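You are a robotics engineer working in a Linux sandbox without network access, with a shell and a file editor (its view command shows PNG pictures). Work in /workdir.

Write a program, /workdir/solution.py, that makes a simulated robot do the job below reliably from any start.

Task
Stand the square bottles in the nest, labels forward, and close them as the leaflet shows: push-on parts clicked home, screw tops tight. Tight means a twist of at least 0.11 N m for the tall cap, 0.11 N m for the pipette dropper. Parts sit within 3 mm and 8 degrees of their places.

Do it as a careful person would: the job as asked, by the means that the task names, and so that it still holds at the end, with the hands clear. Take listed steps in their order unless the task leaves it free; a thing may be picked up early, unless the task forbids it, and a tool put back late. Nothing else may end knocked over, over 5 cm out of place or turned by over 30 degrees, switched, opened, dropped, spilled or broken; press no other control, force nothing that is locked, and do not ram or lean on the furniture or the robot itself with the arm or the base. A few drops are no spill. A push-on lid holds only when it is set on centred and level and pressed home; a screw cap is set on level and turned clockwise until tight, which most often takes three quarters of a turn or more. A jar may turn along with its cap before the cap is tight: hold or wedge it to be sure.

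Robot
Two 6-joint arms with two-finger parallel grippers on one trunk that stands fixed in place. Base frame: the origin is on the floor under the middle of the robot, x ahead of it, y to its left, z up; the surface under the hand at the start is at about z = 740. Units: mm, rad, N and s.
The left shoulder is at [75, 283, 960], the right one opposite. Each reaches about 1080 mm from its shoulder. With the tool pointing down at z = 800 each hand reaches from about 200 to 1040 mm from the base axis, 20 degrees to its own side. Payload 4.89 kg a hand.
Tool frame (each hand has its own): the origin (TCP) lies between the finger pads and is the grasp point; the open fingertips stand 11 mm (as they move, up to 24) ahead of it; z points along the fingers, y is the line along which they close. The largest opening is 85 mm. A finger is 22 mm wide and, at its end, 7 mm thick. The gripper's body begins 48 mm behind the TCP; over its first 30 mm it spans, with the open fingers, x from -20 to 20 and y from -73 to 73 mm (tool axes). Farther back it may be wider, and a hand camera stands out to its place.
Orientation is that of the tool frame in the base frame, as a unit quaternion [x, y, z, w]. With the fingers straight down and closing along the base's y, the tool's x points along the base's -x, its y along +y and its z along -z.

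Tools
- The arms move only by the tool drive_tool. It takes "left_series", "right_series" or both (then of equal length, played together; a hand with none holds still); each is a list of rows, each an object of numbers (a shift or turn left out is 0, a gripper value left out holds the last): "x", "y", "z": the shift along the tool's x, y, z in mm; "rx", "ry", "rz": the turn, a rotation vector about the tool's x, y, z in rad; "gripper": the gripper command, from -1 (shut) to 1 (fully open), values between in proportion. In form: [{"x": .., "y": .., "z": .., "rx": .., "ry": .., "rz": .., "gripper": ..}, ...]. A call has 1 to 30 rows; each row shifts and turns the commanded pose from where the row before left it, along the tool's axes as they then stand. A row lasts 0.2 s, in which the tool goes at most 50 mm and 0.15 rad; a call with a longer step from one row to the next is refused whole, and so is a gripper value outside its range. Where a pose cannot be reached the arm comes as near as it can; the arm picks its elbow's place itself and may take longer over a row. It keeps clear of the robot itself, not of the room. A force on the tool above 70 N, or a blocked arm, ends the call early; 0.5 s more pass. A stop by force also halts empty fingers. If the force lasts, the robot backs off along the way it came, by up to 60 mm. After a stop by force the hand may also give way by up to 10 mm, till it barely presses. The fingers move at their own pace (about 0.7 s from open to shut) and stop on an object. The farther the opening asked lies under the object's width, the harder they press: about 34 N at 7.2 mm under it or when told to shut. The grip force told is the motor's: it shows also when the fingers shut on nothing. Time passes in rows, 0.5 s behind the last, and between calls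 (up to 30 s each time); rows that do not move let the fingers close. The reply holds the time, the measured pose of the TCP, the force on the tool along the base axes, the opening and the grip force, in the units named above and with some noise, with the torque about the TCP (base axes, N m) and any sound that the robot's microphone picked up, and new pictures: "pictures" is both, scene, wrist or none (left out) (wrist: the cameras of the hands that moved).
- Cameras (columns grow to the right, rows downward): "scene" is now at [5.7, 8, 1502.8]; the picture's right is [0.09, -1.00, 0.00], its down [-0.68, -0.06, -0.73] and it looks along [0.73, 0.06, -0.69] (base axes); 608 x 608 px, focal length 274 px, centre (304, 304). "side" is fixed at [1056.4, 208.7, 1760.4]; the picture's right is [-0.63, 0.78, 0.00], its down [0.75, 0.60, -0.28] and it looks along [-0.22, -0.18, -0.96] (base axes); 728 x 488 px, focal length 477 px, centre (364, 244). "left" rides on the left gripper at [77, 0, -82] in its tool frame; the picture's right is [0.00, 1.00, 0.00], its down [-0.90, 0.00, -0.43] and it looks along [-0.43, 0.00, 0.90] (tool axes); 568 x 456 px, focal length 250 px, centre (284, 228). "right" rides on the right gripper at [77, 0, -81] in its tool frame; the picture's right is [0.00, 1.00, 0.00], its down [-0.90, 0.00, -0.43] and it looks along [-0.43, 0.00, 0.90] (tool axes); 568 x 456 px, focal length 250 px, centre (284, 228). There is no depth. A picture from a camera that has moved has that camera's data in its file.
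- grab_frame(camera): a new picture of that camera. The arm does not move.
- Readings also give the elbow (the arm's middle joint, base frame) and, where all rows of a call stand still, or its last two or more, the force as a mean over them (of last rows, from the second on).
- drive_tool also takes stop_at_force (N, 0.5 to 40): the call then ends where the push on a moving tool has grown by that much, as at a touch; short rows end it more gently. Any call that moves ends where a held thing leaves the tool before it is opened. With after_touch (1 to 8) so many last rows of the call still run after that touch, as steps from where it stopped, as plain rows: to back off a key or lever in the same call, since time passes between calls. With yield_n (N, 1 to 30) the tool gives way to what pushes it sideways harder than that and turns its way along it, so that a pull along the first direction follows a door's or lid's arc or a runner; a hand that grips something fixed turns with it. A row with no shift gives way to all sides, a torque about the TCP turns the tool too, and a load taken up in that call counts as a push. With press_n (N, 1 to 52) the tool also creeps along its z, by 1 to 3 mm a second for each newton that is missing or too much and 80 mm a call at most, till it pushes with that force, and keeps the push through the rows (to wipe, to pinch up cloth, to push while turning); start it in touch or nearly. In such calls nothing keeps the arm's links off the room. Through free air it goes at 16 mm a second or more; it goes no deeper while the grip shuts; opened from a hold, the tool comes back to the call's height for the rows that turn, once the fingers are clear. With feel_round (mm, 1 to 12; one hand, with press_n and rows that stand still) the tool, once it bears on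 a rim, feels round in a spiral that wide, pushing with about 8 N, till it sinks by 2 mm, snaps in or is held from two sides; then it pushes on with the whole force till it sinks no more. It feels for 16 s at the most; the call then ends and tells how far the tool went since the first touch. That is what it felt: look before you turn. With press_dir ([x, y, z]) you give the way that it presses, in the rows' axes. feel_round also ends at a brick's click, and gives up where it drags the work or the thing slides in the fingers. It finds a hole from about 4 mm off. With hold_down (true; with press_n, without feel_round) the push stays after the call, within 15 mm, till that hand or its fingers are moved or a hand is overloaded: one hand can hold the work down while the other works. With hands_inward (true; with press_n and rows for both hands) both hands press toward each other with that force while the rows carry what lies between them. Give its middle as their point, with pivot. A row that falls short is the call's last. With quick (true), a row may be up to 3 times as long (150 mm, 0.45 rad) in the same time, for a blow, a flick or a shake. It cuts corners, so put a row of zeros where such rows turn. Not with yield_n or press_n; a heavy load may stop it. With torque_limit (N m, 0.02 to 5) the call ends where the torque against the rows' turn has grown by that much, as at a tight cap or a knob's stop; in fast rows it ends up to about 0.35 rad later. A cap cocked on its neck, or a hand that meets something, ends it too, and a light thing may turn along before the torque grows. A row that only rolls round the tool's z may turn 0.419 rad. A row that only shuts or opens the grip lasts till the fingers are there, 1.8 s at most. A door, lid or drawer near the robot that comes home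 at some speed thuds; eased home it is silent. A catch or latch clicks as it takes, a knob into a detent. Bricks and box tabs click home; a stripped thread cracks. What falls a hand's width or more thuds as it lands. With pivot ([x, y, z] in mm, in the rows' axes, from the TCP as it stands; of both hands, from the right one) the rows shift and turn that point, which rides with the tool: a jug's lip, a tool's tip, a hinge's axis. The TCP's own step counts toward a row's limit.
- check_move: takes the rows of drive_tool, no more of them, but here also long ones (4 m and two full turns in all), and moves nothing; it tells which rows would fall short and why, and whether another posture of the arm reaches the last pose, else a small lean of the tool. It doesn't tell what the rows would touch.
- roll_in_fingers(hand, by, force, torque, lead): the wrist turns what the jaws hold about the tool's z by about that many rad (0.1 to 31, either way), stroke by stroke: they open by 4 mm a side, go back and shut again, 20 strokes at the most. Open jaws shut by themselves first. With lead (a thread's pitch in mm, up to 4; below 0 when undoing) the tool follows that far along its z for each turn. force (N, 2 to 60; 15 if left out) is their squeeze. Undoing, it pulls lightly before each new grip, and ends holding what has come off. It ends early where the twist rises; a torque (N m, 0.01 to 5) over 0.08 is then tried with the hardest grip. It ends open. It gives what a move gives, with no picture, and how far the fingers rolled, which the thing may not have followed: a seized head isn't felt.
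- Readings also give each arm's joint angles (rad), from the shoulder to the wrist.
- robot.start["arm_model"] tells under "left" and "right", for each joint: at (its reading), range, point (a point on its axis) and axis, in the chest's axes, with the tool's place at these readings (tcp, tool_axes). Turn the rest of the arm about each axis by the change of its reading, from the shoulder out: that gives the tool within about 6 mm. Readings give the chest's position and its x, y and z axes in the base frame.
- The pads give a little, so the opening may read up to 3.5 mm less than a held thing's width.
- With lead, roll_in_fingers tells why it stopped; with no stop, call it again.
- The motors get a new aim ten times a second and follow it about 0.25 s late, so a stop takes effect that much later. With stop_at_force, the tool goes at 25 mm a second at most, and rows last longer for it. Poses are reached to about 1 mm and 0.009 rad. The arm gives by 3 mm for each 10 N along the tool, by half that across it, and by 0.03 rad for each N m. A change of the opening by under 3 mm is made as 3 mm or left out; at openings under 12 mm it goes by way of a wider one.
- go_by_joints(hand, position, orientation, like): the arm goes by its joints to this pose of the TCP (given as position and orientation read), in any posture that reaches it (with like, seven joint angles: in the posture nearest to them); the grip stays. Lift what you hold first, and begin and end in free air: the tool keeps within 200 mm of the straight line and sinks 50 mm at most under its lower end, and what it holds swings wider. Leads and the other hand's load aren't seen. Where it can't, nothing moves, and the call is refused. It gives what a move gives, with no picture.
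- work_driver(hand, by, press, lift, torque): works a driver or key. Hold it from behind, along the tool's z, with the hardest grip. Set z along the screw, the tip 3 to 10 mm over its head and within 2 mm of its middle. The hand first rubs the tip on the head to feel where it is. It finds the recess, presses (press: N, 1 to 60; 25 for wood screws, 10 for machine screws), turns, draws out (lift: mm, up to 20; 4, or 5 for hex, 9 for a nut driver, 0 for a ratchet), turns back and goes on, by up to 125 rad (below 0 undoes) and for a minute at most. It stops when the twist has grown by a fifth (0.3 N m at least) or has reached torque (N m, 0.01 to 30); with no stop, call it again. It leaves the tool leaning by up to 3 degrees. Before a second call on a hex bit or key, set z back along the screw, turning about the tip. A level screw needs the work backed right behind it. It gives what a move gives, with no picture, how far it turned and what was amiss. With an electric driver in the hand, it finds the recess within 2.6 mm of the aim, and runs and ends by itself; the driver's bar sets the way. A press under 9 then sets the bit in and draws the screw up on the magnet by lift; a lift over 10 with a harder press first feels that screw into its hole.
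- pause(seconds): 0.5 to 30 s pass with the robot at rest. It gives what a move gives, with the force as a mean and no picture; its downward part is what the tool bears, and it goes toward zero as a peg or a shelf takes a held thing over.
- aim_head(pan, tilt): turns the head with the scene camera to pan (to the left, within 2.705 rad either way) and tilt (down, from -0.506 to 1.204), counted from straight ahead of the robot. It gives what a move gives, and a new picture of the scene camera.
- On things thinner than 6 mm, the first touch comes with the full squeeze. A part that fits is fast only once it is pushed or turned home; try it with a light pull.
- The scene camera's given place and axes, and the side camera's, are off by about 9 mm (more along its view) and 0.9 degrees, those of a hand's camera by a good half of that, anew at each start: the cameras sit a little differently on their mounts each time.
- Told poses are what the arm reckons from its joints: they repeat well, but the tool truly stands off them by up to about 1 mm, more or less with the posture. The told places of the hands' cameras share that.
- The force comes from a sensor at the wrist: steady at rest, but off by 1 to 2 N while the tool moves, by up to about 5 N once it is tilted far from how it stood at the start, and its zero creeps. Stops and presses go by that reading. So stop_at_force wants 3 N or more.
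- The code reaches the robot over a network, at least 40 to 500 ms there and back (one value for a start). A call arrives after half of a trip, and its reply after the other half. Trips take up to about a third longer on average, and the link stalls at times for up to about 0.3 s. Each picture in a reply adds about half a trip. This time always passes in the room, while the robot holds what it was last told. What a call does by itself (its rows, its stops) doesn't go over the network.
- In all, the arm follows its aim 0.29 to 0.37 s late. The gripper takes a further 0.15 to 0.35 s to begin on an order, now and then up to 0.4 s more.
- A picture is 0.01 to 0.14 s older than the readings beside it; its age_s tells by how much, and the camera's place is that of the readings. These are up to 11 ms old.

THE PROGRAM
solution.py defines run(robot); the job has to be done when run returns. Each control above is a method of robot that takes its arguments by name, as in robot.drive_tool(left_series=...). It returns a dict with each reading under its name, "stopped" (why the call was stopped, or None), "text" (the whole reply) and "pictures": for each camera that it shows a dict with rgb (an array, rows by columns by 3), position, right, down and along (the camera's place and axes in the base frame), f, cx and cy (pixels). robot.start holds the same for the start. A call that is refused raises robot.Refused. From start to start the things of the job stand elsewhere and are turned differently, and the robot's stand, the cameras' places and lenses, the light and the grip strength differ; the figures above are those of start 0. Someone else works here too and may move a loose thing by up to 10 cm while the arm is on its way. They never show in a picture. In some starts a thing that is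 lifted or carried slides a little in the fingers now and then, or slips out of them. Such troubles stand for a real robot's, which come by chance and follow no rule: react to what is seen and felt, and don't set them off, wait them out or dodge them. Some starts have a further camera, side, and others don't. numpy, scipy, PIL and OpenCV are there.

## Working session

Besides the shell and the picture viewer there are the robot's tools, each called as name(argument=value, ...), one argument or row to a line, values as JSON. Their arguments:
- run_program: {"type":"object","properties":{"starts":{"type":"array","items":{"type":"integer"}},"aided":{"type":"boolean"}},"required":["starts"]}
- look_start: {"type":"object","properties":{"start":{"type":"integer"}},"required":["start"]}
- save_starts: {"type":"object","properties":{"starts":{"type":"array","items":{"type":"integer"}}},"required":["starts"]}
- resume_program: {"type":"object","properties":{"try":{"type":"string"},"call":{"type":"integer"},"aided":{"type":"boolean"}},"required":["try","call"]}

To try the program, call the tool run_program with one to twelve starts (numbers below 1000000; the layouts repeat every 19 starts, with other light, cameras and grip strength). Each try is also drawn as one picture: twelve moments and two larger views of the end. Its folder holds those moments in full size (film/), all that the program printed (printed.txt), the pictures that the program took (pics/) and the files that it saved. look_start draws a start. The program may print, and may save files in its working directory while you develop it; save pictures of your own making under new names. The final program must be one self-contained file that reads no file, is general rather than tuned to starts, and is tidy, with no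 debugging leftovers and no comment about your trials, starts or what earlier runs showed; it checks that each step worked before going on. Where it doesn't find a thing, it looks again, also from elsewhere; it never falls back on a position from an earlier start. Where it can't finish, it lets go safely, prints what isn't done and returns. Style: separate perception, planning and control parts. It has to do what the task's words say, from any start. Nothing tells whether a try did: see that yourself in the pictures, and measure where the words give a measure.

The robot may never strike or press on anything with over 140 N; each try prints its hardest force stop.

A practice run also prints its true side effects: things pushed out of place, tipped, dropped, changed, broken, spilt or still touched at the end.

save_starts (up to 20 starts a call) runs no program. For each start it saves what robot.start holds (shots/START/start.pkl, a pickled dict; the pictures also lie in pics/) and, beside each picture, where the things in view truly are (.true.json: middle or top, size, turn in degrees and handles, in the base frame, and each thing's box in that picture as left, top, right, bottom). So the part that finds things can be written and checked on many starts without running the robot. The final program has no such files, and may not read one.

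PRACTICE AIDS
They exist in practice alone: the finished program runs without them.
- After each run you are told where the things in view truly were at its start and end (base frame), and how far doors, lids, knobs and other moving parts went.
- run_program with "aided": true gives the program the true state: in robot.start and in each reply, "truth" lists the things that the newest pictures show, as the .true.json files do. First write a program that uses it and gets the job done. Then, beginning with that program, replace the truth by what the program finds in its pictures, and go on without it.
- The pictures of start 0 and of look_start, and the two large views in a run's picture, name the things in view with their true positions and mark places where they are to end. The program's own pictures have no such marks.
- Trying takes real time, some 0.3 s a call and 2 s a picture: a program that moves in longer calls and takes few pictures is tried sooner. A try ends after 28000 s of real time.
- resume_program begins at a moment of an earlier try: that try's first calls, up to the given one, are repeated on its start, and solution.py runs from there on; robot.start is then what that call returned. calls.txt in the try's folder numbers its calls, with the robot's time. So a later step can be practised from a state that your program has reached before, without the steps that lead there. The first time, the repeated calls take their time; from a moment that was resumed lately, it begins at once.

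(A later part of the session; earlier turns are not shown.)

View /workdir/pics/m1.png

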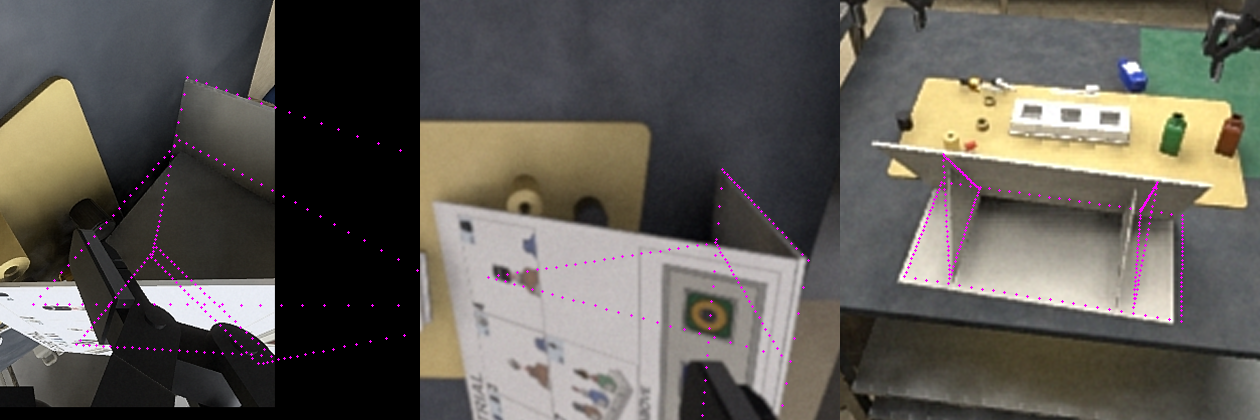

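```bash
cd /workdir; ls; wc -l src/*
```

```text
dev
pics
runs
shots
solution.py
src
src_bak1
src_bak2
start0
   153 src/a_geometry.py
   230 src/b_models.py
   122 src/c1_camera.py
   189 src/c3_fitting.py
   256 src/c4_search.py
   213 src/d1_paths.py
   210 src/d2_grasps.py
   198 src/e_control.py
   230 src/f1_observer.py
   216 src/f2_handler.py
   103 src/g_job.py
  2120 total
```

```bash
cd /workdir; cat src/g_job*; cat dev/hooks.py
```

```text
# ======================================================================================================
# The job
# ======================================================================================================

class Job:
    """Takes the steps in their order, checks each and tries it again if need be."""

    ATTEMPTS = 9

    def __init__(self, robot):
        self.rig, self.scene = Rig(robot), Scene()
        self.mover = Mover(self.rig, self.scene)
        self.observer = Observer(self.mover)
        self.handler = Handler(self.observer)
        self.open_steps = dict.fromkeys(STEPS, "it was not begun")

    def work(self):
        try:
            self.observer.survey()
            for name, step in STEPS.items():
                if not any(earlier in self.open_steps for earlier in (step.base, *step.after)):
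                    self.take_step(name)
        except Trouble as trouble:
            print(f"Gave up: {trouble}.")
        finally:
            self.clear_hands()
        for name, reason in self.open_steps.items():
            print(f"Not done: the {name}; {reason}.")
        if not self.open_steps:
            print("All three bottles stand in the nest and are closed.")

    def take_step(self, name):
        failed_grasps, detours, sighting = [], 0, None
        for _ in range(self.ATTEMPTS):
            trace("begin", name)
            try:
                sighting = sighting or self.observer.locate(name, self.open_steps)
                if sighting is None:
                    self.open_steps[name] = "it was not found"
                    return
                plans = plan_transfers(name, sighting.pose, self.scene, self.handler.space_for(name), sighting.oriented,
                                       35 * 3 ** detours, failed_grasps)
                if not plans:
                    raise Trouble("it is out of the fingers' reach")
                trace("plan", name, plans[0])
                failed_grasps.append(sighting.pose @ plans[0].grasp)
                self.handler.pick(name, plans[0], sighting)
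                if plans[0].final:
                    sighting = self.fit(name, plans[0].goal)
                    if sighting is None:
                        del self.open_steps[name]
                        return
                else:
                    self.handler.set_down(plans[0].goal)
                    detours, sighting = detours + 1, None
            except Trouble as trouble:
                trace("trouble", trouble)
                self.open_steps[name], sighting = str(trouble), None
                self.handler.free_hand()

    def fit(self, name, goal):
        """Sets the held thing in and fastens it. Gives None if all is well, else how it is seen to sit."""
        step, helper, clicks = STEPS[name], OTHER[self.handler.hold.hand], self.rig.clicks
        self.open_steps[name] = "it does not sit right"
        self.handler.set_in(goal)
        amiss = self.check_seat(name, helper, step.rest + 4)
        if amiss or not step.fastening:
            return amiss
        fast = self.handler.press_home(name, clicks) if step.fastening == "push" else self.handler.screw_tight(name)
        if not fast:
            amiss = self.check_seat(name, helper, 2.5)
            if amiss and step.fastening == "screw":
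                self.handler.unscrew(name)
        if not amiss:
            self.scene.poses[name][2, 3] = self.scene.seat(name)[2, 3]
        return amiss

    def check_seat(self, name, hand, height):
        """Looks at a thing in its seat. Gives None if it sits right and no higher than given, else how it sits."""
        sighting, seat, top = self.observer.measure_seated(name, hand), self.scene.seat(name), SHAPES[name].height * EZ
        if sighting is None:
            raise Trouble("it did not stay in its seat")
        off = carry(sighting.pose, top) - carry(seat, top)
        turn = np.degrees(length(turn_between(seat, aligned(name, sighting.pose, seat))))
        if length(off[:2]) > 4 or off[2] > height or turn > 8:
            self.scene.poses[name] = sighting.pose
            return sighting
        self.scene.poses[name] = shifted(seat, off * [1, 1, 0] + STEPS[name].rest * EZ)
        return None

    def clear_hands(self):
        """Lets go of anything that is held and takes both hands away from the work."""
        if self.scene.board is None:
            return
        for action in (self.handler.free_hand, *(partial(self.mover.park, hand) for hand in HANDS)):
            try:
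                action()
            except Trouble as trouble:
                print(f"The hands are not clear: {trouble}.")


def run(robot):
    Job(robot).work()
import pickle,time,traceback,os
np.set_printoptions(suppress=True,precision=1,linewidth=200)
def log(*a):
    with open('log.txt','a') as f: print(f'#{JOB[0].rig.robot.n}',*a,file=f)
def extras(r):
    known=('time','left_','right_','chest','head','"','left joints','right joints','hardest','picture','the picture')
    return ' '.join(l for l in r['text'].split('\n') if l.strip() and not l.startswith(known)).replace("the force on the tool changed by as much as was asked; the commanded pose now lies on the row's line, as far along as the tool got",'touch')[:300]
class Spy:
    def __init__(s,r): s.r=r;s.start=r.start;s.Refused=r.Refused;s.n=0;s.T={};s.take(r.start)
    def take(s,rep):
        for t in rep.get('truth') or []: s.T[t['name'].replace(' square','')]=t
    def __getattr__(s,k):
        f=getattr(s.r,k)
        def g(**a):
            rep=f(**a);s.n+=1;s.take(rep);x=extras(rep)
            if x and k=='drive_tool' and not(x.endswith('touch') and x.startswith('stopped')) and x!='heard: snap': log('!!',x)
            return rep
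        return g
def say(rig,h,tag): log(f'{tag}: F',np.array(rig.reply[h+'_ft_force']),'w',rig.opening(h),'|',extras(rig.reply))
def state(job):
    sc=job.scene
    return dict(board=sc.board,leaflet=sc.leaflet,clutter=[(c.pose,c.half,c.corner) for c in sc.clutter],poses=dict(sc.poses),leads=job.observer.leads,aims=dict(job.rig._aims),lens={h:(l.mount,l.zoom,l.bias,l.cast) for h,l in job.rig.lenses.items()},open=dict(job.open_steps),more={k:getattr(job,k) for k in ('leaflet_home',) if hasattr(job,k)})
def save(job): pickle.dump(state(job),open(f'state_{job.rig.robot.n}.pkl','wb'))
def restore(job,path):
    st=pickle.load(open(path,'rb'));sc=job.scene;sc.board=st['board'];sc.leaflet=st['leaflet'];sc.clutter=[Solid(*c) for c in st['clutter']];sc.poses=st['poses'];job.observer.leads=st['leads'];job.rig._aims=st['aims'];job.open_steps=st['open'];job.__dict__.update(st['more'])
    for h,l in st['lens'].items(): job.rig.lenses[h]=Lens(*l)
_view=Rig.view
def view_(rig,h):
    v=_view(rig,h)
    with open('views.pkl','ab') as f: pickle.dump(dict(n=rig.robot.n,hand=h,carrier=v.carrier,f=v.told_focal,screens=[(c.pose,c.half,c.corner) for c in v.screens],T=dict(rig.robot.T),state=state(JOB[0]),tools={k:rig.pose(k) for k in HANDS},openings={k:rig.opening(k) for k in HANDS}),f)
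    return v
Rig.view=view_
def overlay(v,items,size=150,pad=1.7):
    sh,P=items[0];px=v.project(carry(P,sh.skin(200)[0]));c=(px.max(0)+px.min(0))/2;k=size/(pad*(px.max(0)-px.min(0)).max()+6)
    M=np.array([[k,0,size/2-k*c[0]],[0,k,size/2-k*c[1]]]);im=cv2.warpAffine(v.rgb,M,(size,size),flags=cv2.INTER_CUBIC)
    for (sh,P),col in zip(items,[(255,0,255),(0,255,255),(0,255,0)]*3):
        for p in v.project(carry(P,outline(v,sh,P,spacing=max(1,3/k))[0]))@M[:,:2].T+M[:,2]:
            x,y=np.round(p).astype(int)
            if 0<=x<size and 0<=y<size: im[y,x]=col
    return im
def show(views,items,tag):
    os.makedirs('tiles',exist_ok=True)
    for i,v in enumerate(views):
        im=overlay(v,items);cv2.putText(im,f'{JOB[0].rig.robot.n} {tag}',(2,11),0,.38,(255,255,0));cv2.imwrite(f'tiles/{JOB[0].rig.robot.n:04d}_{i}.png',im[...,::-1])
JOB=[];T0=time.time()
def trace(tag,*a):
    job=JOB[0];rig=job.rig
    if tag=='go': return a[1] or log('NO PATH',a[0])
    if tag=='begin': save(job);return log('BEGIN',a[0],'real %.0f cpu %.0f sim %.0f'%(time.time()-T0,time.process_time(),rig.reply['time']))
    if tag=='trouble': return log('TROUBLE',str(a[0])[:200],'@',[f.name for f in traceback.extract_tb(a[0].__traceback__)][1:])
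    if tag=='leads':
        t=rig.robot.T.get(a[0]);return log('leads',a[0],*[f'{SHAPES[a[0]].middle(p).round()} {s:.2f}' for p,s in a[1][:3]],t and t['centre'] or '')
    if a and isinstance(a[0],str) and a[0] in HANDS: return say(rig,a[0],tag+' '+' '.join(map(str,a[1:])))
    if tag=='plan':
        p=a[1];return log('plan',p.hand,'final' if p.final else 'stage','lean %.0f'%angle_between(p.grasp[:3,2],-EZ),'waist',carry(inverse(p.grasp),SHAPES[a[0]].waist*EZ),'w %.0f/%.0f c%.0f'%(p.width,p.opening,p.cost),'goal',p.goal[:3,3].round(),'z',(p.goal@p.grasp)[:3,2])
    if len(a)==5 and isinstance(a[1],list):
        name,views,P,sup,Q=a;sh=SHAPES.get(name,LEAFLET);t=rig.robot.T.get(name);show(views[-2:],[(sh,P)],f'{tag} {sup:.2f}')
        with open('fits.pkl','ab') as f: pickle.dump((rig.robot.n,tag,name,len(views),P,sup,Q),f)
        return log(f'{tag} {name[:5]} n{len(views)} s{sup:.2f} at',sh.middle(P),'tilt %.0f'%angle_between(P[:3,2],EZ),'d',sh.middle(P)-sh.middle(Q),'%.0f°'%angle_between(P[:3,2],Q[:3,2]),*(['err',sh.middle(P)-t['centre'],t['tilt']] if t else []))
    log(tag,*a)
def run(robot):
    job=Job(Spy(robot));JOB.append(job)
    if robot.start['time']>5:
        path,n=open('/workdir/dev/resume.txt').read().split();restore(job,f'/workdir/runs/{path}/state_{n}.pkl');job.rig.robot.n=int(n)
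        job.observer.survey=lambda:None;step=job.take_step;job.take_step=lambda name:name in job.open_steps and step(name)
    job.work();log('END real %.0f cpu %.0f'%(time.time()-T0,time.process_time()),job.open_steps)
```

```bash
cd /workdir; cat src/a_geometry.py src/b_models.py | cut -c1-200
```

```text
"""Closure trial: stand three square bottles in their nest and close them as the leaflet shows.

The file has six parts: geometry, the models of the things, perception, planning, control and the job.
Lengths are in mm, forces in N; poses are 4 x 4 matrices in the robot's base frame.
"""
import copy
import heapq
import itertools
from collections import Counter
from dataclasses import dataclass, replace
from functools import cached_property, lru_cache, partial
from operator import itemgetter

import cv2
import numpy as np
from scipy.spatial.transform import Rotation


# ======================================================================================================
# Geometry
# ======================================================================================================

EX, EY, EZ = np.eye(3)
TOOL_DOWN = np.diag([-1.0, 1.0, -1.0])
SECOND = itemgetter(1)


def length(v):
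    return np.linalg.norm(v, axis=-1)


def unit(v):
    v = np.asarray(v, float)
    return v / np.maximum(length(v), 1e-12)[..., None]


def spin(axis, degrees):
    """Rotation matrices about an axis."""
    return Rotation.from_rotvec(np.radians(degrees)[..., None] * np.asarray(axis, float)).as_matrix()


def heading(degrees):
    """Level unit vectors."""
    a = np.radians(degrees)
    return np.stack([np.cos(a), np.sin(a), 0 * a], -1)


def angle_between(a, b):
    return np.degrees(np.arccos(np.clip((unit(a) * unit(b)).sum(-1), -1, 1)))


def frame(rotation=np.eye(3), at=(0, 0, 0)):
    rotation, at = np.asarray(rotation, float), np.asarray(at, float)
    pose = np.zeros(np.broadcast_shapes(rotation.shape[:-2], at.shape[:-1]) + (4, 4))
    pose[..., :3, :3], pose[..., :3, 3], pose[..., 3, 3] = rotation, at, 1
    return pose


def axes_from(z, x_hint):
    """Rotations with the given z axis, whose x axis lies as near as it can to the hint."""
    z = unit(z)
    y = unit(np.cross(z, x_hint))
    return np.stack(np.broadcast_arrays(np.cross(y, z), y, z), -1)


def inverse(pose):
    rotation = np.swapaxes(pose[..., :3, :3], -1, -2)
    return frame(rotation, -(rotation @ pose[..., :3, 3:])[..., 0])


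def carry(pose, points):
    """Points given in a frame (or in each of a stack of frames), in the outer frame."""
    points = np.asarray(points, float)
    if pose.ndim == 2:
        return points @ pose[:3, :3].T + pose[:3, 3]
    return points @ np.swapaxes(pose[:, :3, :3], 1, 2) + pose[:, None, :3, 3]


def shifted(pose, by):
    return frame(pose[..., :3, :3], pose[..., :3, 3] + by)


def backed(pose, by):
    """A tool pose drawn back along its fingers."""
    return shifted(pose, -by * pose[..., :3, 2])


def turned_about(pose, point, rotation):
    return frame(rotation, point - rotation @ point) @ pose


def turn_between(a, b):
    """The rotation vector from pose a to pose b, in a's axes."""
    return Rotation.from_matrix(np.swapaxes(a[..., :3, :3], -1, -2) @ b[..., :3, :3]).as_rotvec()


def distance_between(a, b):
    """How far apart two poses are, a radian counting as 60 mm."""
    return length((a - b)[..., :3, 3]) + 60 * length(turn_between(a, b))


def blend(a, b, shares):
    """Poses on the straight way from a to b."""
    shares = np.asarray(shares, float)[:, None]
    rotation = a[:3, :3] @ Rotation.from_rotvec(shares * turn_between(a, b)).as_matrix()
    return frame(rotation, a[:3, 3] + shares * (b[:3, 3] - a[:3, 3]))


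def grid(*values):
    """All combinations of the values, one array for each argument."""
    return [g.ravel() for g in np.meshgrid(*values, indexing="ij")]


def corner_distance(a, b):
    """Signed distance to the quadrant in which both a and b are negative."""
    return np.hypot(np.maximum(a, 0), np.maximum(b, 0)) + np.minimum(np.maximum(a, b), 0)


@dataclass
class Solid:
    """A box whose edges along z are rounded; fully rounded, it is a cylinder."""
    pose: np.ndarray
    half: tuple
    corner: float = 0.0

    @staticmethod
    def between(low, high, corner=0.0):
        low, high = np.array(low, float), np.array(high, float)
        return Solid(frame(at=(low + high) / 2), tuple(abs(high - low) / 2), corner)

    def placed(self, pose):
        return Solid(pose @ self.pose, self.half, self.corner)

    def grown(self, by):
        return Solid(self.pose, tuple(h + by for h in self.half), self.corner + by)

    def distance(self, points):
        q = np.abs((points - self.pose[:3, 3]) @ self.pose[:3, :3]) - self.half
        return corner_distance(corner_distance(q[..., 0] + self.corner, q[..., 1] + self.corner) - self.corner,
                               q[..., 2])

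    def blocks(self, points, eye):
        """Whether the solid lies in the line from each point to the eye."""
        start = (points - self.pose[:3, 3]) @ self.pose[:3, :3]
        way = (eye - points) @ self.pose[:3, :3] + 1e-9
        ends = (-start + np.multiply.outer([-1, 1], self.half)[:, None]) / way
        first, last = np.maximum(ends.min(0).max(-1), 0), np.minimum(ends.max(0).min(-1), 1)
        hit = first < last
        if self.corner > 3 and hit.any():
            shares = np.linspace(first[hit], last[hit], 9)[..., None]
            start = np.broadcast_to(start, way.shape)
            hit[hit] = self.distance(carry(self.pose, start[hit] + shares * way[hit])).min(0) < 1e-6
        return hit
# ======================================================================================================
# Models: the hand, the things of the job and their surroundings
# ======================================================================================================

HANDS = ("left", "right")
OTHER = {"left": "right", "right": "left"}
FULL_OPENING = 85.0
PAD_HALF_WIDTH, PAD_THICKNESS, PAD_LENGTH = 11.0, 7.5, 37.5
CAMERA_MOUNT = frame(spin(EZ, 90) @ spin(EX, -25.5), (77.0, 0.0, -81.3))


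def fingertip(opening):
    """How far the fingertips stand ahead of the TCP."""
    return np.interp(opening, [0, 14, 21, 29, 37, 45, 55, 70, 85], [23.8, 24.2, 24, 23.5, 22.8, 21.8, 20, 16.4, 10.9])


@lru_cache(maxsize=None)
def hand_balls(opening):
    """Centres (in the tool frame) and radii of balls that cover the gripper and its camera."""
    tip, inner = fingertip(opening), opening / 2
    knuckle, heel = np.array([inner + 8, tip - 44]), np.array([inner + 25, tip - 50])
    crank = np.array([60 + 0.04 * opening, -64 - 0.26 * opening])
    balls = []
    for side in (-1, 1):
        balls += [(x, side * (inner + 3.75), z, 3.75) for x in (-7.3, 0, 7.3) for z in tip - np.linspace(3.7, 35, 6)]
        balls += [(x, side * y, tip, 0) for x in (-11, 0, 11) for y in (inner, inner + PAD_THICKNESS)]
        balls += [(k * x, side * inner, tip - z, 0) for k in (-1, 1) for x, z in ((5, 0), (11, 5), (11, 10), (11, 16))]
        balls += [(x, side * y, z, 7.5) for x in (-12, 0, 12) for y, z in np.linspace(knuckle, (13, -77), 5)[:-1]]
        balls += [(x, side * y, z, 9) for x in (-7, 7) for y, z in np.linspace(heel, crank, 4)]
    balls += [(x, y, -62, 14) for x in (-8, 8) for y in (-14, 0, 14)]
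    balls += [(0, y, -88, 33) for y in (-12, 12)]
    balls += [(0, 0, z, 41) for z in np.linspace(-115, -250, 6)] + [(0, 0, -283, 47)]
    balls += [(82, y, -98, 20) for y in (-5, 5)] + [(58, 0, -108, 18)]
    balls = np.array(balls, float)
    return balls[:, :3], balls[:, 3]


def hand_solids(opening):
    """Boxes (in the tool frame) for the parts of the gripper that hide things from a camera."""
    tip, inner = fingertip(opening), opening / 2
    solids = [Solid.between((-21, -30, -75), (21, 30, -47)), Solid.between((-39, -39, -300), (39, 39, -75), 39)]
    for side in (-1, 1):
        solids += [Solid.between((-11, side * inner, tip - 38), (11, side * (inner + PAD_THICKNESS), tip)),
                   Solid.between((-8, side * (inner + 7), tip - 40), (8, side * (inner + 13), tip - 5))]
        knuckle, heel = (0, side * (inner + 8), tip - 44), (0, side * (inner + 25), tip - 50)
        crank = (0, side * (60 + 0.04 * opening), -64 - 0.26 * opening)
        for a, b, half_width in ((knuckle, (0, side * 13, -77), 19.5), (knuckle, heel, 14), (heel, crank, 14)):
            a, b = np.array(a), np.array(b)
            solids.append(Solid(frame(axes_from(b - a, EX), (a + b) / 2), (half_width, 7, length(b - a) / 2 + 6)))
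    return solids


class Shape:
    """A body made of rings around its z axis, from the bottom up.

    A ring is (height, half width, paint of the band that follows) and is a circle, unless a fourth number
    gives the radius of its corners. `stretch` draws all rings out along y; between the heights of `label`, any
    side may be white.
    """

    SIDES = 32

    def __init__(self, rings, blocks=(), stretch=0.0, label=()):
        self.heights, self.halves = np.array([r[:2] for r in rings], float).T
        self.corners = np.array([max(r[3], 0.1) if len(r) > 3 else r[1] for r in rings], float)
        self.paints = np.array([PAINTS.index(r[2]) if r[2] else -1 for r in rings[:-1]])
        self.stretch, self.label, self.height, self.radius = stretch, label, self.heights[-1], self.halves.max()
        widest = self.heights[self.halves == self.radius]
        self.waist = (widest[0] + widest[-1]) / 2
        self.solids = [Solid.between((-half, -half - stretch, low), (half, half + stretch, high), corner)
                       for low, high, half, corner in blocks]
        around = heading((np.arange(self.SIDES) + 0.5) * 360 / self.SIDES)
        straight = (self.halves - self.corners)[:, None, None] * (EX + EY) + stretch * EY
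        corners = straight * np.sign(around) + self.corners[:, None, None] * around + self.heights[:, None, None] * EZ
        self._build_faces(corners)
        self._build_edges(corners)

    def _build_faces(self, corners):
        following = np.roll(corners, -1, 1)
        self.quads = np.stack([corners[:-1], following[:-1], following[1:], corners[1:]], 2).reshape(-1, 4, 3)
        areas = np.cross(self.quads[:, 2] - self.quads[:, 0], self.quads[:, 3] - self.quads[:, 1]) / 2
        self.face_centres, self.face_normals, self.face_areas = self.quads.mean(1), unit(areas), length(areas)
        self.face_paints = np.repeat(self.paints, self.SIDES)

    def _build_edges(self, corners):
        faces = np.arange(len(self.quads)).reshape(-1, self.SIDES)
        upright = (corners[:-1], corners[1:], faces, np.roll(faces, 1, 1))
        level = (corners[1:-1], np.roll(corners, -1, 1)[1:-1], faces[:-1], faces[1:])
        self.edge_ends = np.concatenate([np.stack(e[:2], 2).reshape(-1, 2, 3) for e in (upright, level)])
        self.edge_faces = np.concatenate([np.stack(e[2:], 2).reshape(-1, 2) for e in (upright, level)])

    def middle(self, pose):
        return carry(pose, self.height / 2 * EZ)

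    def holds(self, points, depth=0.0):
        """Whether points lie inside by more than depth."""
        z = points[..., 2]
        half, corner = np.interp(z, self.heights, self.halves), np.interp(z, self.heights, self.corners)
        outside = corner_distance(np.abs(points[..., 0]) - half + corner,
                                  np.abs(points[..., 1]) - half - self.stretch + corner) - corner
        return (outside < -depth) & (z > depth) & (z < self.height - depth)

    @lru_cache(maxsize=None)
    def skin(self, count):
        """Points spread evenly over the surface, with their normals and paints."""
        shares = (np.arange(count) + 0.5) / count
        faces = np.searchsorted(np.cumsum(self.face_areas) / self.face_areas.sum(), shares)
        s, t = (np.arange(count)[:, None] * 0.618034) % 1, (np.arange(count)[:, None] * 0.754878) % 1
        a, b, c, d = np.swapaxes(self.quads[faces], 0, 1)
        return (a + t * (b - a)) * (1 - s) + (d + t * (c - d)) * s, self.face_normals[faces], self.face_paints[faces]


# Clusters of each paint's looks: share, then mean and spread of lightness, of redness and of yellowness.
COLOURS = {
    "board": [(.76, 295, 8, 4, 1, 26, 2), (.15, 268, 20, 5, 1.2, 28, 2.5), (.09, 301, 7, 3, 1.2, 23, 2)],
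    "table": [(.92, 233, 11, -1, 1, -3, 2), (.06, 236, 10, 2, 1.2, 1, 2), (.02, 202, 13, 0, 1.2, -1, 2.7)],
    "mat": [(.89, 236, 9, -11, 1.3, 3, 2), (.07, 244, 8, -8, 1.3, 5, 2.1), (.03, 213, 19, -9, 1.6, 4, 2)],
    "white": [(.56, 313, 11, 0, 1, 2, 2.2), (.33, 284, 23, 1, 1, 5, 2.5), (.11, 270, 25, 3, 1.1, 12, 3.8)],
    "black": [(.63, 192, 28, 0.5, 1, 1, 2), (.21, 150, 50, 2, 1.3, 8, 5.2), (.15, 165, 35, 5, 1.4, 22, 5.1)],
    "amber": [(.64, 184, 17, 21, 2.1, 49, 4.2), (.18, 212, 33, 14, 3.5, 31, 8.7), (.18, 193, 12, 26, 1.5, 56, 3.2)],
    "blue": [(.46, 205, 25, -9, 1.7, -71, 5.7), (.28, 216, 19, -5, 1.3, -54, 5.7), (.25, 214, 34, -2, 1.3, -36, 7.6)],
    "green": [(.54, 194, 16, -21, 5.1, 19, 3.9), (.4, 179, 14, -14, 3.1, 30, 2.8), (.06, 239, 20, -11, 3, 9, 2.9)],
    "red": [(.4, 209, 26, 38, 4.1, 47, 3.9), (.3, 244, 11, 34, 2.3, 38, 2.9), (.3, 257, 14, 27, 3.9, 32, 3.7)],
    "gold": [(.42, 230, 39, 11, 1.7, 54, 5.2), (.31, 249, 55, 4, 2.5, 29, 13.6), (.27, 211, 23, 15, 1.9, 67, 5.6)],
    "steel": [(.43, 243, 42, 1, 1.2, 6, 3.8), (.34, 303, 17, 0, 1, 1, 2.1), (.23, 245, 22, 4, 1.3, 21, 6.2)],
}
PAINTS = tuple(COLOURS)
GROUND_COLOURS = np.array([(218, 194, 130), (88, 91, 95), (82, 119, 96)], np.float32)


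def bottle_shape(paint):
    return Shape([(0, 0, paint), (0, 16.8, paint, 3.5), (1.5, 18.3, paint, 5), (59, 18.3, paint, 5),
                  (63, 17, paint, 7), (68, 12.5, paint, 10.5), (70, 10.7, paint), (86, 10.7, paint),
                  (86, 7.8, None), (86, 0, None)], [(0, 66, 18.5, 5), (66, 86, 11.6, 11.6)], label=(26, 56))


SHAPES = {
    "amber bottle": bottle_shape("amber"),
    "blue bottle": bottle_shape("blue"),
    "green bottle": bottle_shape("green"),
    "drip insert": Shape([(0, 0, "white"), (0, 5.7, "white"), (2.5, 7.5, "white"), (11, 7.5, "white"),
                          (11, 10.5, "white"), (13.4, 10.5, "white"), (13.4, 6.5, "white"), (21.5, 6.5, "white"),
                          (26, 2.3, "white"), (26, 0, None)],
                         [(0, 11, 7.5, 7.5), (11, 13.4, 10.5, 10.5), (13.4, 26, 6.5, 6.5)]),
    "tall cap": Shape([(0, 0, None), (0, 12, "black"), (0, 14.4, "black"), (32, 14.4, "black"), (33, 13.4, "black"),
                       (33, 0, None)], [(0, 33, 14.5, 14.5)]),
    "pour spout": Shape([(0, 0, "black"), (0, 5.7, "black"), (2.5, 7.5, "black"), (16, 7.5, "steel"),
                         (16, 12.4, "steel"), (26, 12.4, "steel"), (26, 4.8, "steel"), (59, 2.9, "steel"),
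                         (60, 2, "steel"), (60, 0, None)],
                        [(0, 16, 7.5, 7.5), (16, 26, 12.5, 12.5), (26, 60, 4.5, 4.5)]),
    "dust cap": Shape([(0, 0, None), (0, 4.5, "red"), (0, 7.3, "red"), (17.5, 7.3, "red"), (19, 6, "red"),
                       (19, 0, None)], [(0, 19, 7.4, 7.4)]),
    "pipette dropper": Shape([(0, 0, "white"), (0, 1.7, "white"), (10, 3.7, "white"), (51, 3.7, None),
                              (51, 12, "gold"), (51, 14.3, "gold"), (70, 14.3, "gold"), (72, 12.5, "gold"),
                              (72, 7, "black"), (86, 7, "black"), (91, 5.5, "black"), (94, 3.3, "black"),
                              (95, 0, None)], [(0, 51, 3.7, 3.7), (51, 72, 14.5, 14.5), (72, 95, 7, 7)]),
}
BOTTLES = ("amber bottle", "blue bottle", "green bottle")

# Marks tell which way round a thing is. Each is a light point, a dark point beside it and the way that they face.
AROUND = heading(np.arange(0, 360, 20))
LABEL_MARKS = ([((18.3, y, 29), (18.3, y, 24), EX) for y in (-9, -3, 3, 9)]
               + [((18.3, y, 54), (18.3, y, 58), EX) for y in (-9, 0, 9)]
               + [((18.3, 11.5 * side, z), (17.8, 15.7 * side, z), EX) for side in (-1, 1) for z in (31, 37, 47)])
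MARKS = {name: LABEL_MARKS for name in BOTTLES}
MARKS["tall cap"] = [(12.9 * out, 6 * out, -EZ) for out in AROUND]
MARKS["dust cap"] = ([(7.3 * out + 12.5 * EZ, 7.3 * out + 15.3 * EZ, out) for out in AROUND]
                     + [(6.2 * out, 1.5 * out, -EZ) for out in AROUND[::3]])
# The contrast under which marks count as absent, that over which they count as present, and the most that counts.
CONTRASTS = {"tall cap": (0.28, 0.55, 1.5), "dust cap": (0.03, 0.09, 0.6), **dict.fromkeys(BOTTLES, (0.12, 0.25, 0.6))}


def lookalikes(name):
    """The turns of a thing within its own frame that leave its outline as it is, and so call for its marks."""
    if name in BOTTLES:
        return frame(spin(EZ, [0, 90, 180, 270]))
    flipped = frame(spin(EX, 180), SHAPES[name].height * EZ)
    return np.array([np.eye(4), flipped] if name in MARKS else [np.eye(4)])


# The board's frame lies on the table under its middle, with x toward its front; the nest's lies under the nest.
BOARD = Shape([(0, 0, "board"), (0, 140, "board", 12), (8, 140, "board", 12), (8, 0, None)], [(0, 8, 140, 12)], 180)
BOARD_TOP = Shape([(0, 0, None), (0, 140, None, 12), (8, 140, "board", 12), (8, 0, None)], stretch=180)
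NEST_FOOT = Shape([(0, 0, None), (0, 40, None, 0), (8, 40, "white", 0), (8, 0, None)], [(0, 8, 40, 0)], 75)
NEST = Shape([(8, 0, None), (8, 34, None, 0), (10, 34, "white", 0), (36, 34, "white", 0), (36, 0, None)],
             [(8, 36, 34, 0)], 76)
NEST_ON_BOARD = frame(at=(20, 0, BOARD.height))
HOLDERS = [Solid.between((x - r, y - r, 8), (x + r, y + r, 8 + h), r)
           for x, y, r, h in ((0, 170, 12.5, 17), (75, 170, 12.5, 12), (-80, 210, 14, 52))]
TABLE = Solid.between((-400, -640, -200), (420, 500, 0))
SIDE_BENCH = [Solid.between((-420, 452, -200), (900, 1200, 164)), Solid.between((-330, 485, 160), (350, 1000, 212)),
              Solid.between((170, 475, 160), (350, 1000, 234))]
TABLE_HEIGHT = 740.0
WORK_AREA = (-290, 330), (-580, 450)

# The leaflet's frame lies in the middle of its printed face, with z out of it and x toward its foot.
LEAFLET = Shape([(0, 0, "white"), (0, 151.5, "white", 0), (1, 151.5, "white", 0), (1, 0, None)],
                [(-3, 1, 152, 0)], 58.5)
LEAFLET_UPRIGHT, LEAFLET_ON_ITS_BACK = frame(spin(EY, 60.5), (21.4, 0, 134)), frame(spin(EY, -36), (0, 0, 106))
LEAFLET.solids += [solid.placed(inverse(LEAFLET_UPRIGHT)) for solid in (
    Solid.between((-97, -210, 0), (96, 210, 4)),
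    *(Solid.between((-95 + 0.15 * z, -145, 0), (94 - 0.57 * z, 145, z)) for z in (45, 90, 135, 180, 225)))]


@dataclass
class Step:
    """How one thing goes into its place. Heights are in the thing's own frame, the seat in its base's."""
    base: str
    seat: tuple
    entry: float        # how far above its seat it begins to overlap its base
    rest: float         # how far above its seat it rests before it is fastened
    band: tuple         # the heights between which it is gripped
    spare: tuple = ()   # the width and the heights of another part, by which it can be moved
    fastening: str = ""
    ledge: tuple = ()   # the height on which the fingertips press it home, and their opening for that
    after: tuple = ()   # what has to be in place first, apart from its base


# The steps in the leaflet's order.
STEPS = {
    "amber bottle": Step("nest", (0, -75, 14), 22, 0, (30, 59), (21.4, 71, 86)),
    "blue bottle": Step("nest", (0, 0, 14), 22, 0, (30, 59), (21.4, 71, 86)),
    "green bottle": Step("nest", (0, 75, 14), 22, 0, (30, 59), (21.4, 71, 86)),
    "drip insert": Step("amber bottle", (0, 0, 75.4), 11, 1.7, (11, 13.4), (), "push", (26, 0)),
    "tall cap": Step("amber bottle", (0, 0, 72.5), 29, 4, (2, 32), (), "screw", after=("drip insert",)),
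    "pour spout": Step("blue bottle", (0, 0, 70.2), 16, 1.7, (16, 26), (8, 32, 50), "push", (26, 15)),
    "dust cap": Step("pour spout", (0, 0, 45.4), 15, 1.7, (0, 17.5), (), "push", (19, 0)),
    "pipette dropper": Step("green bottle", (0, 0, 22.5), 64, 4, (51, 70), (14, 74, 88), "screw"),
}
THREAD_PITCH, TIGHTENING_TORQUE = 3.2, 0.28
```

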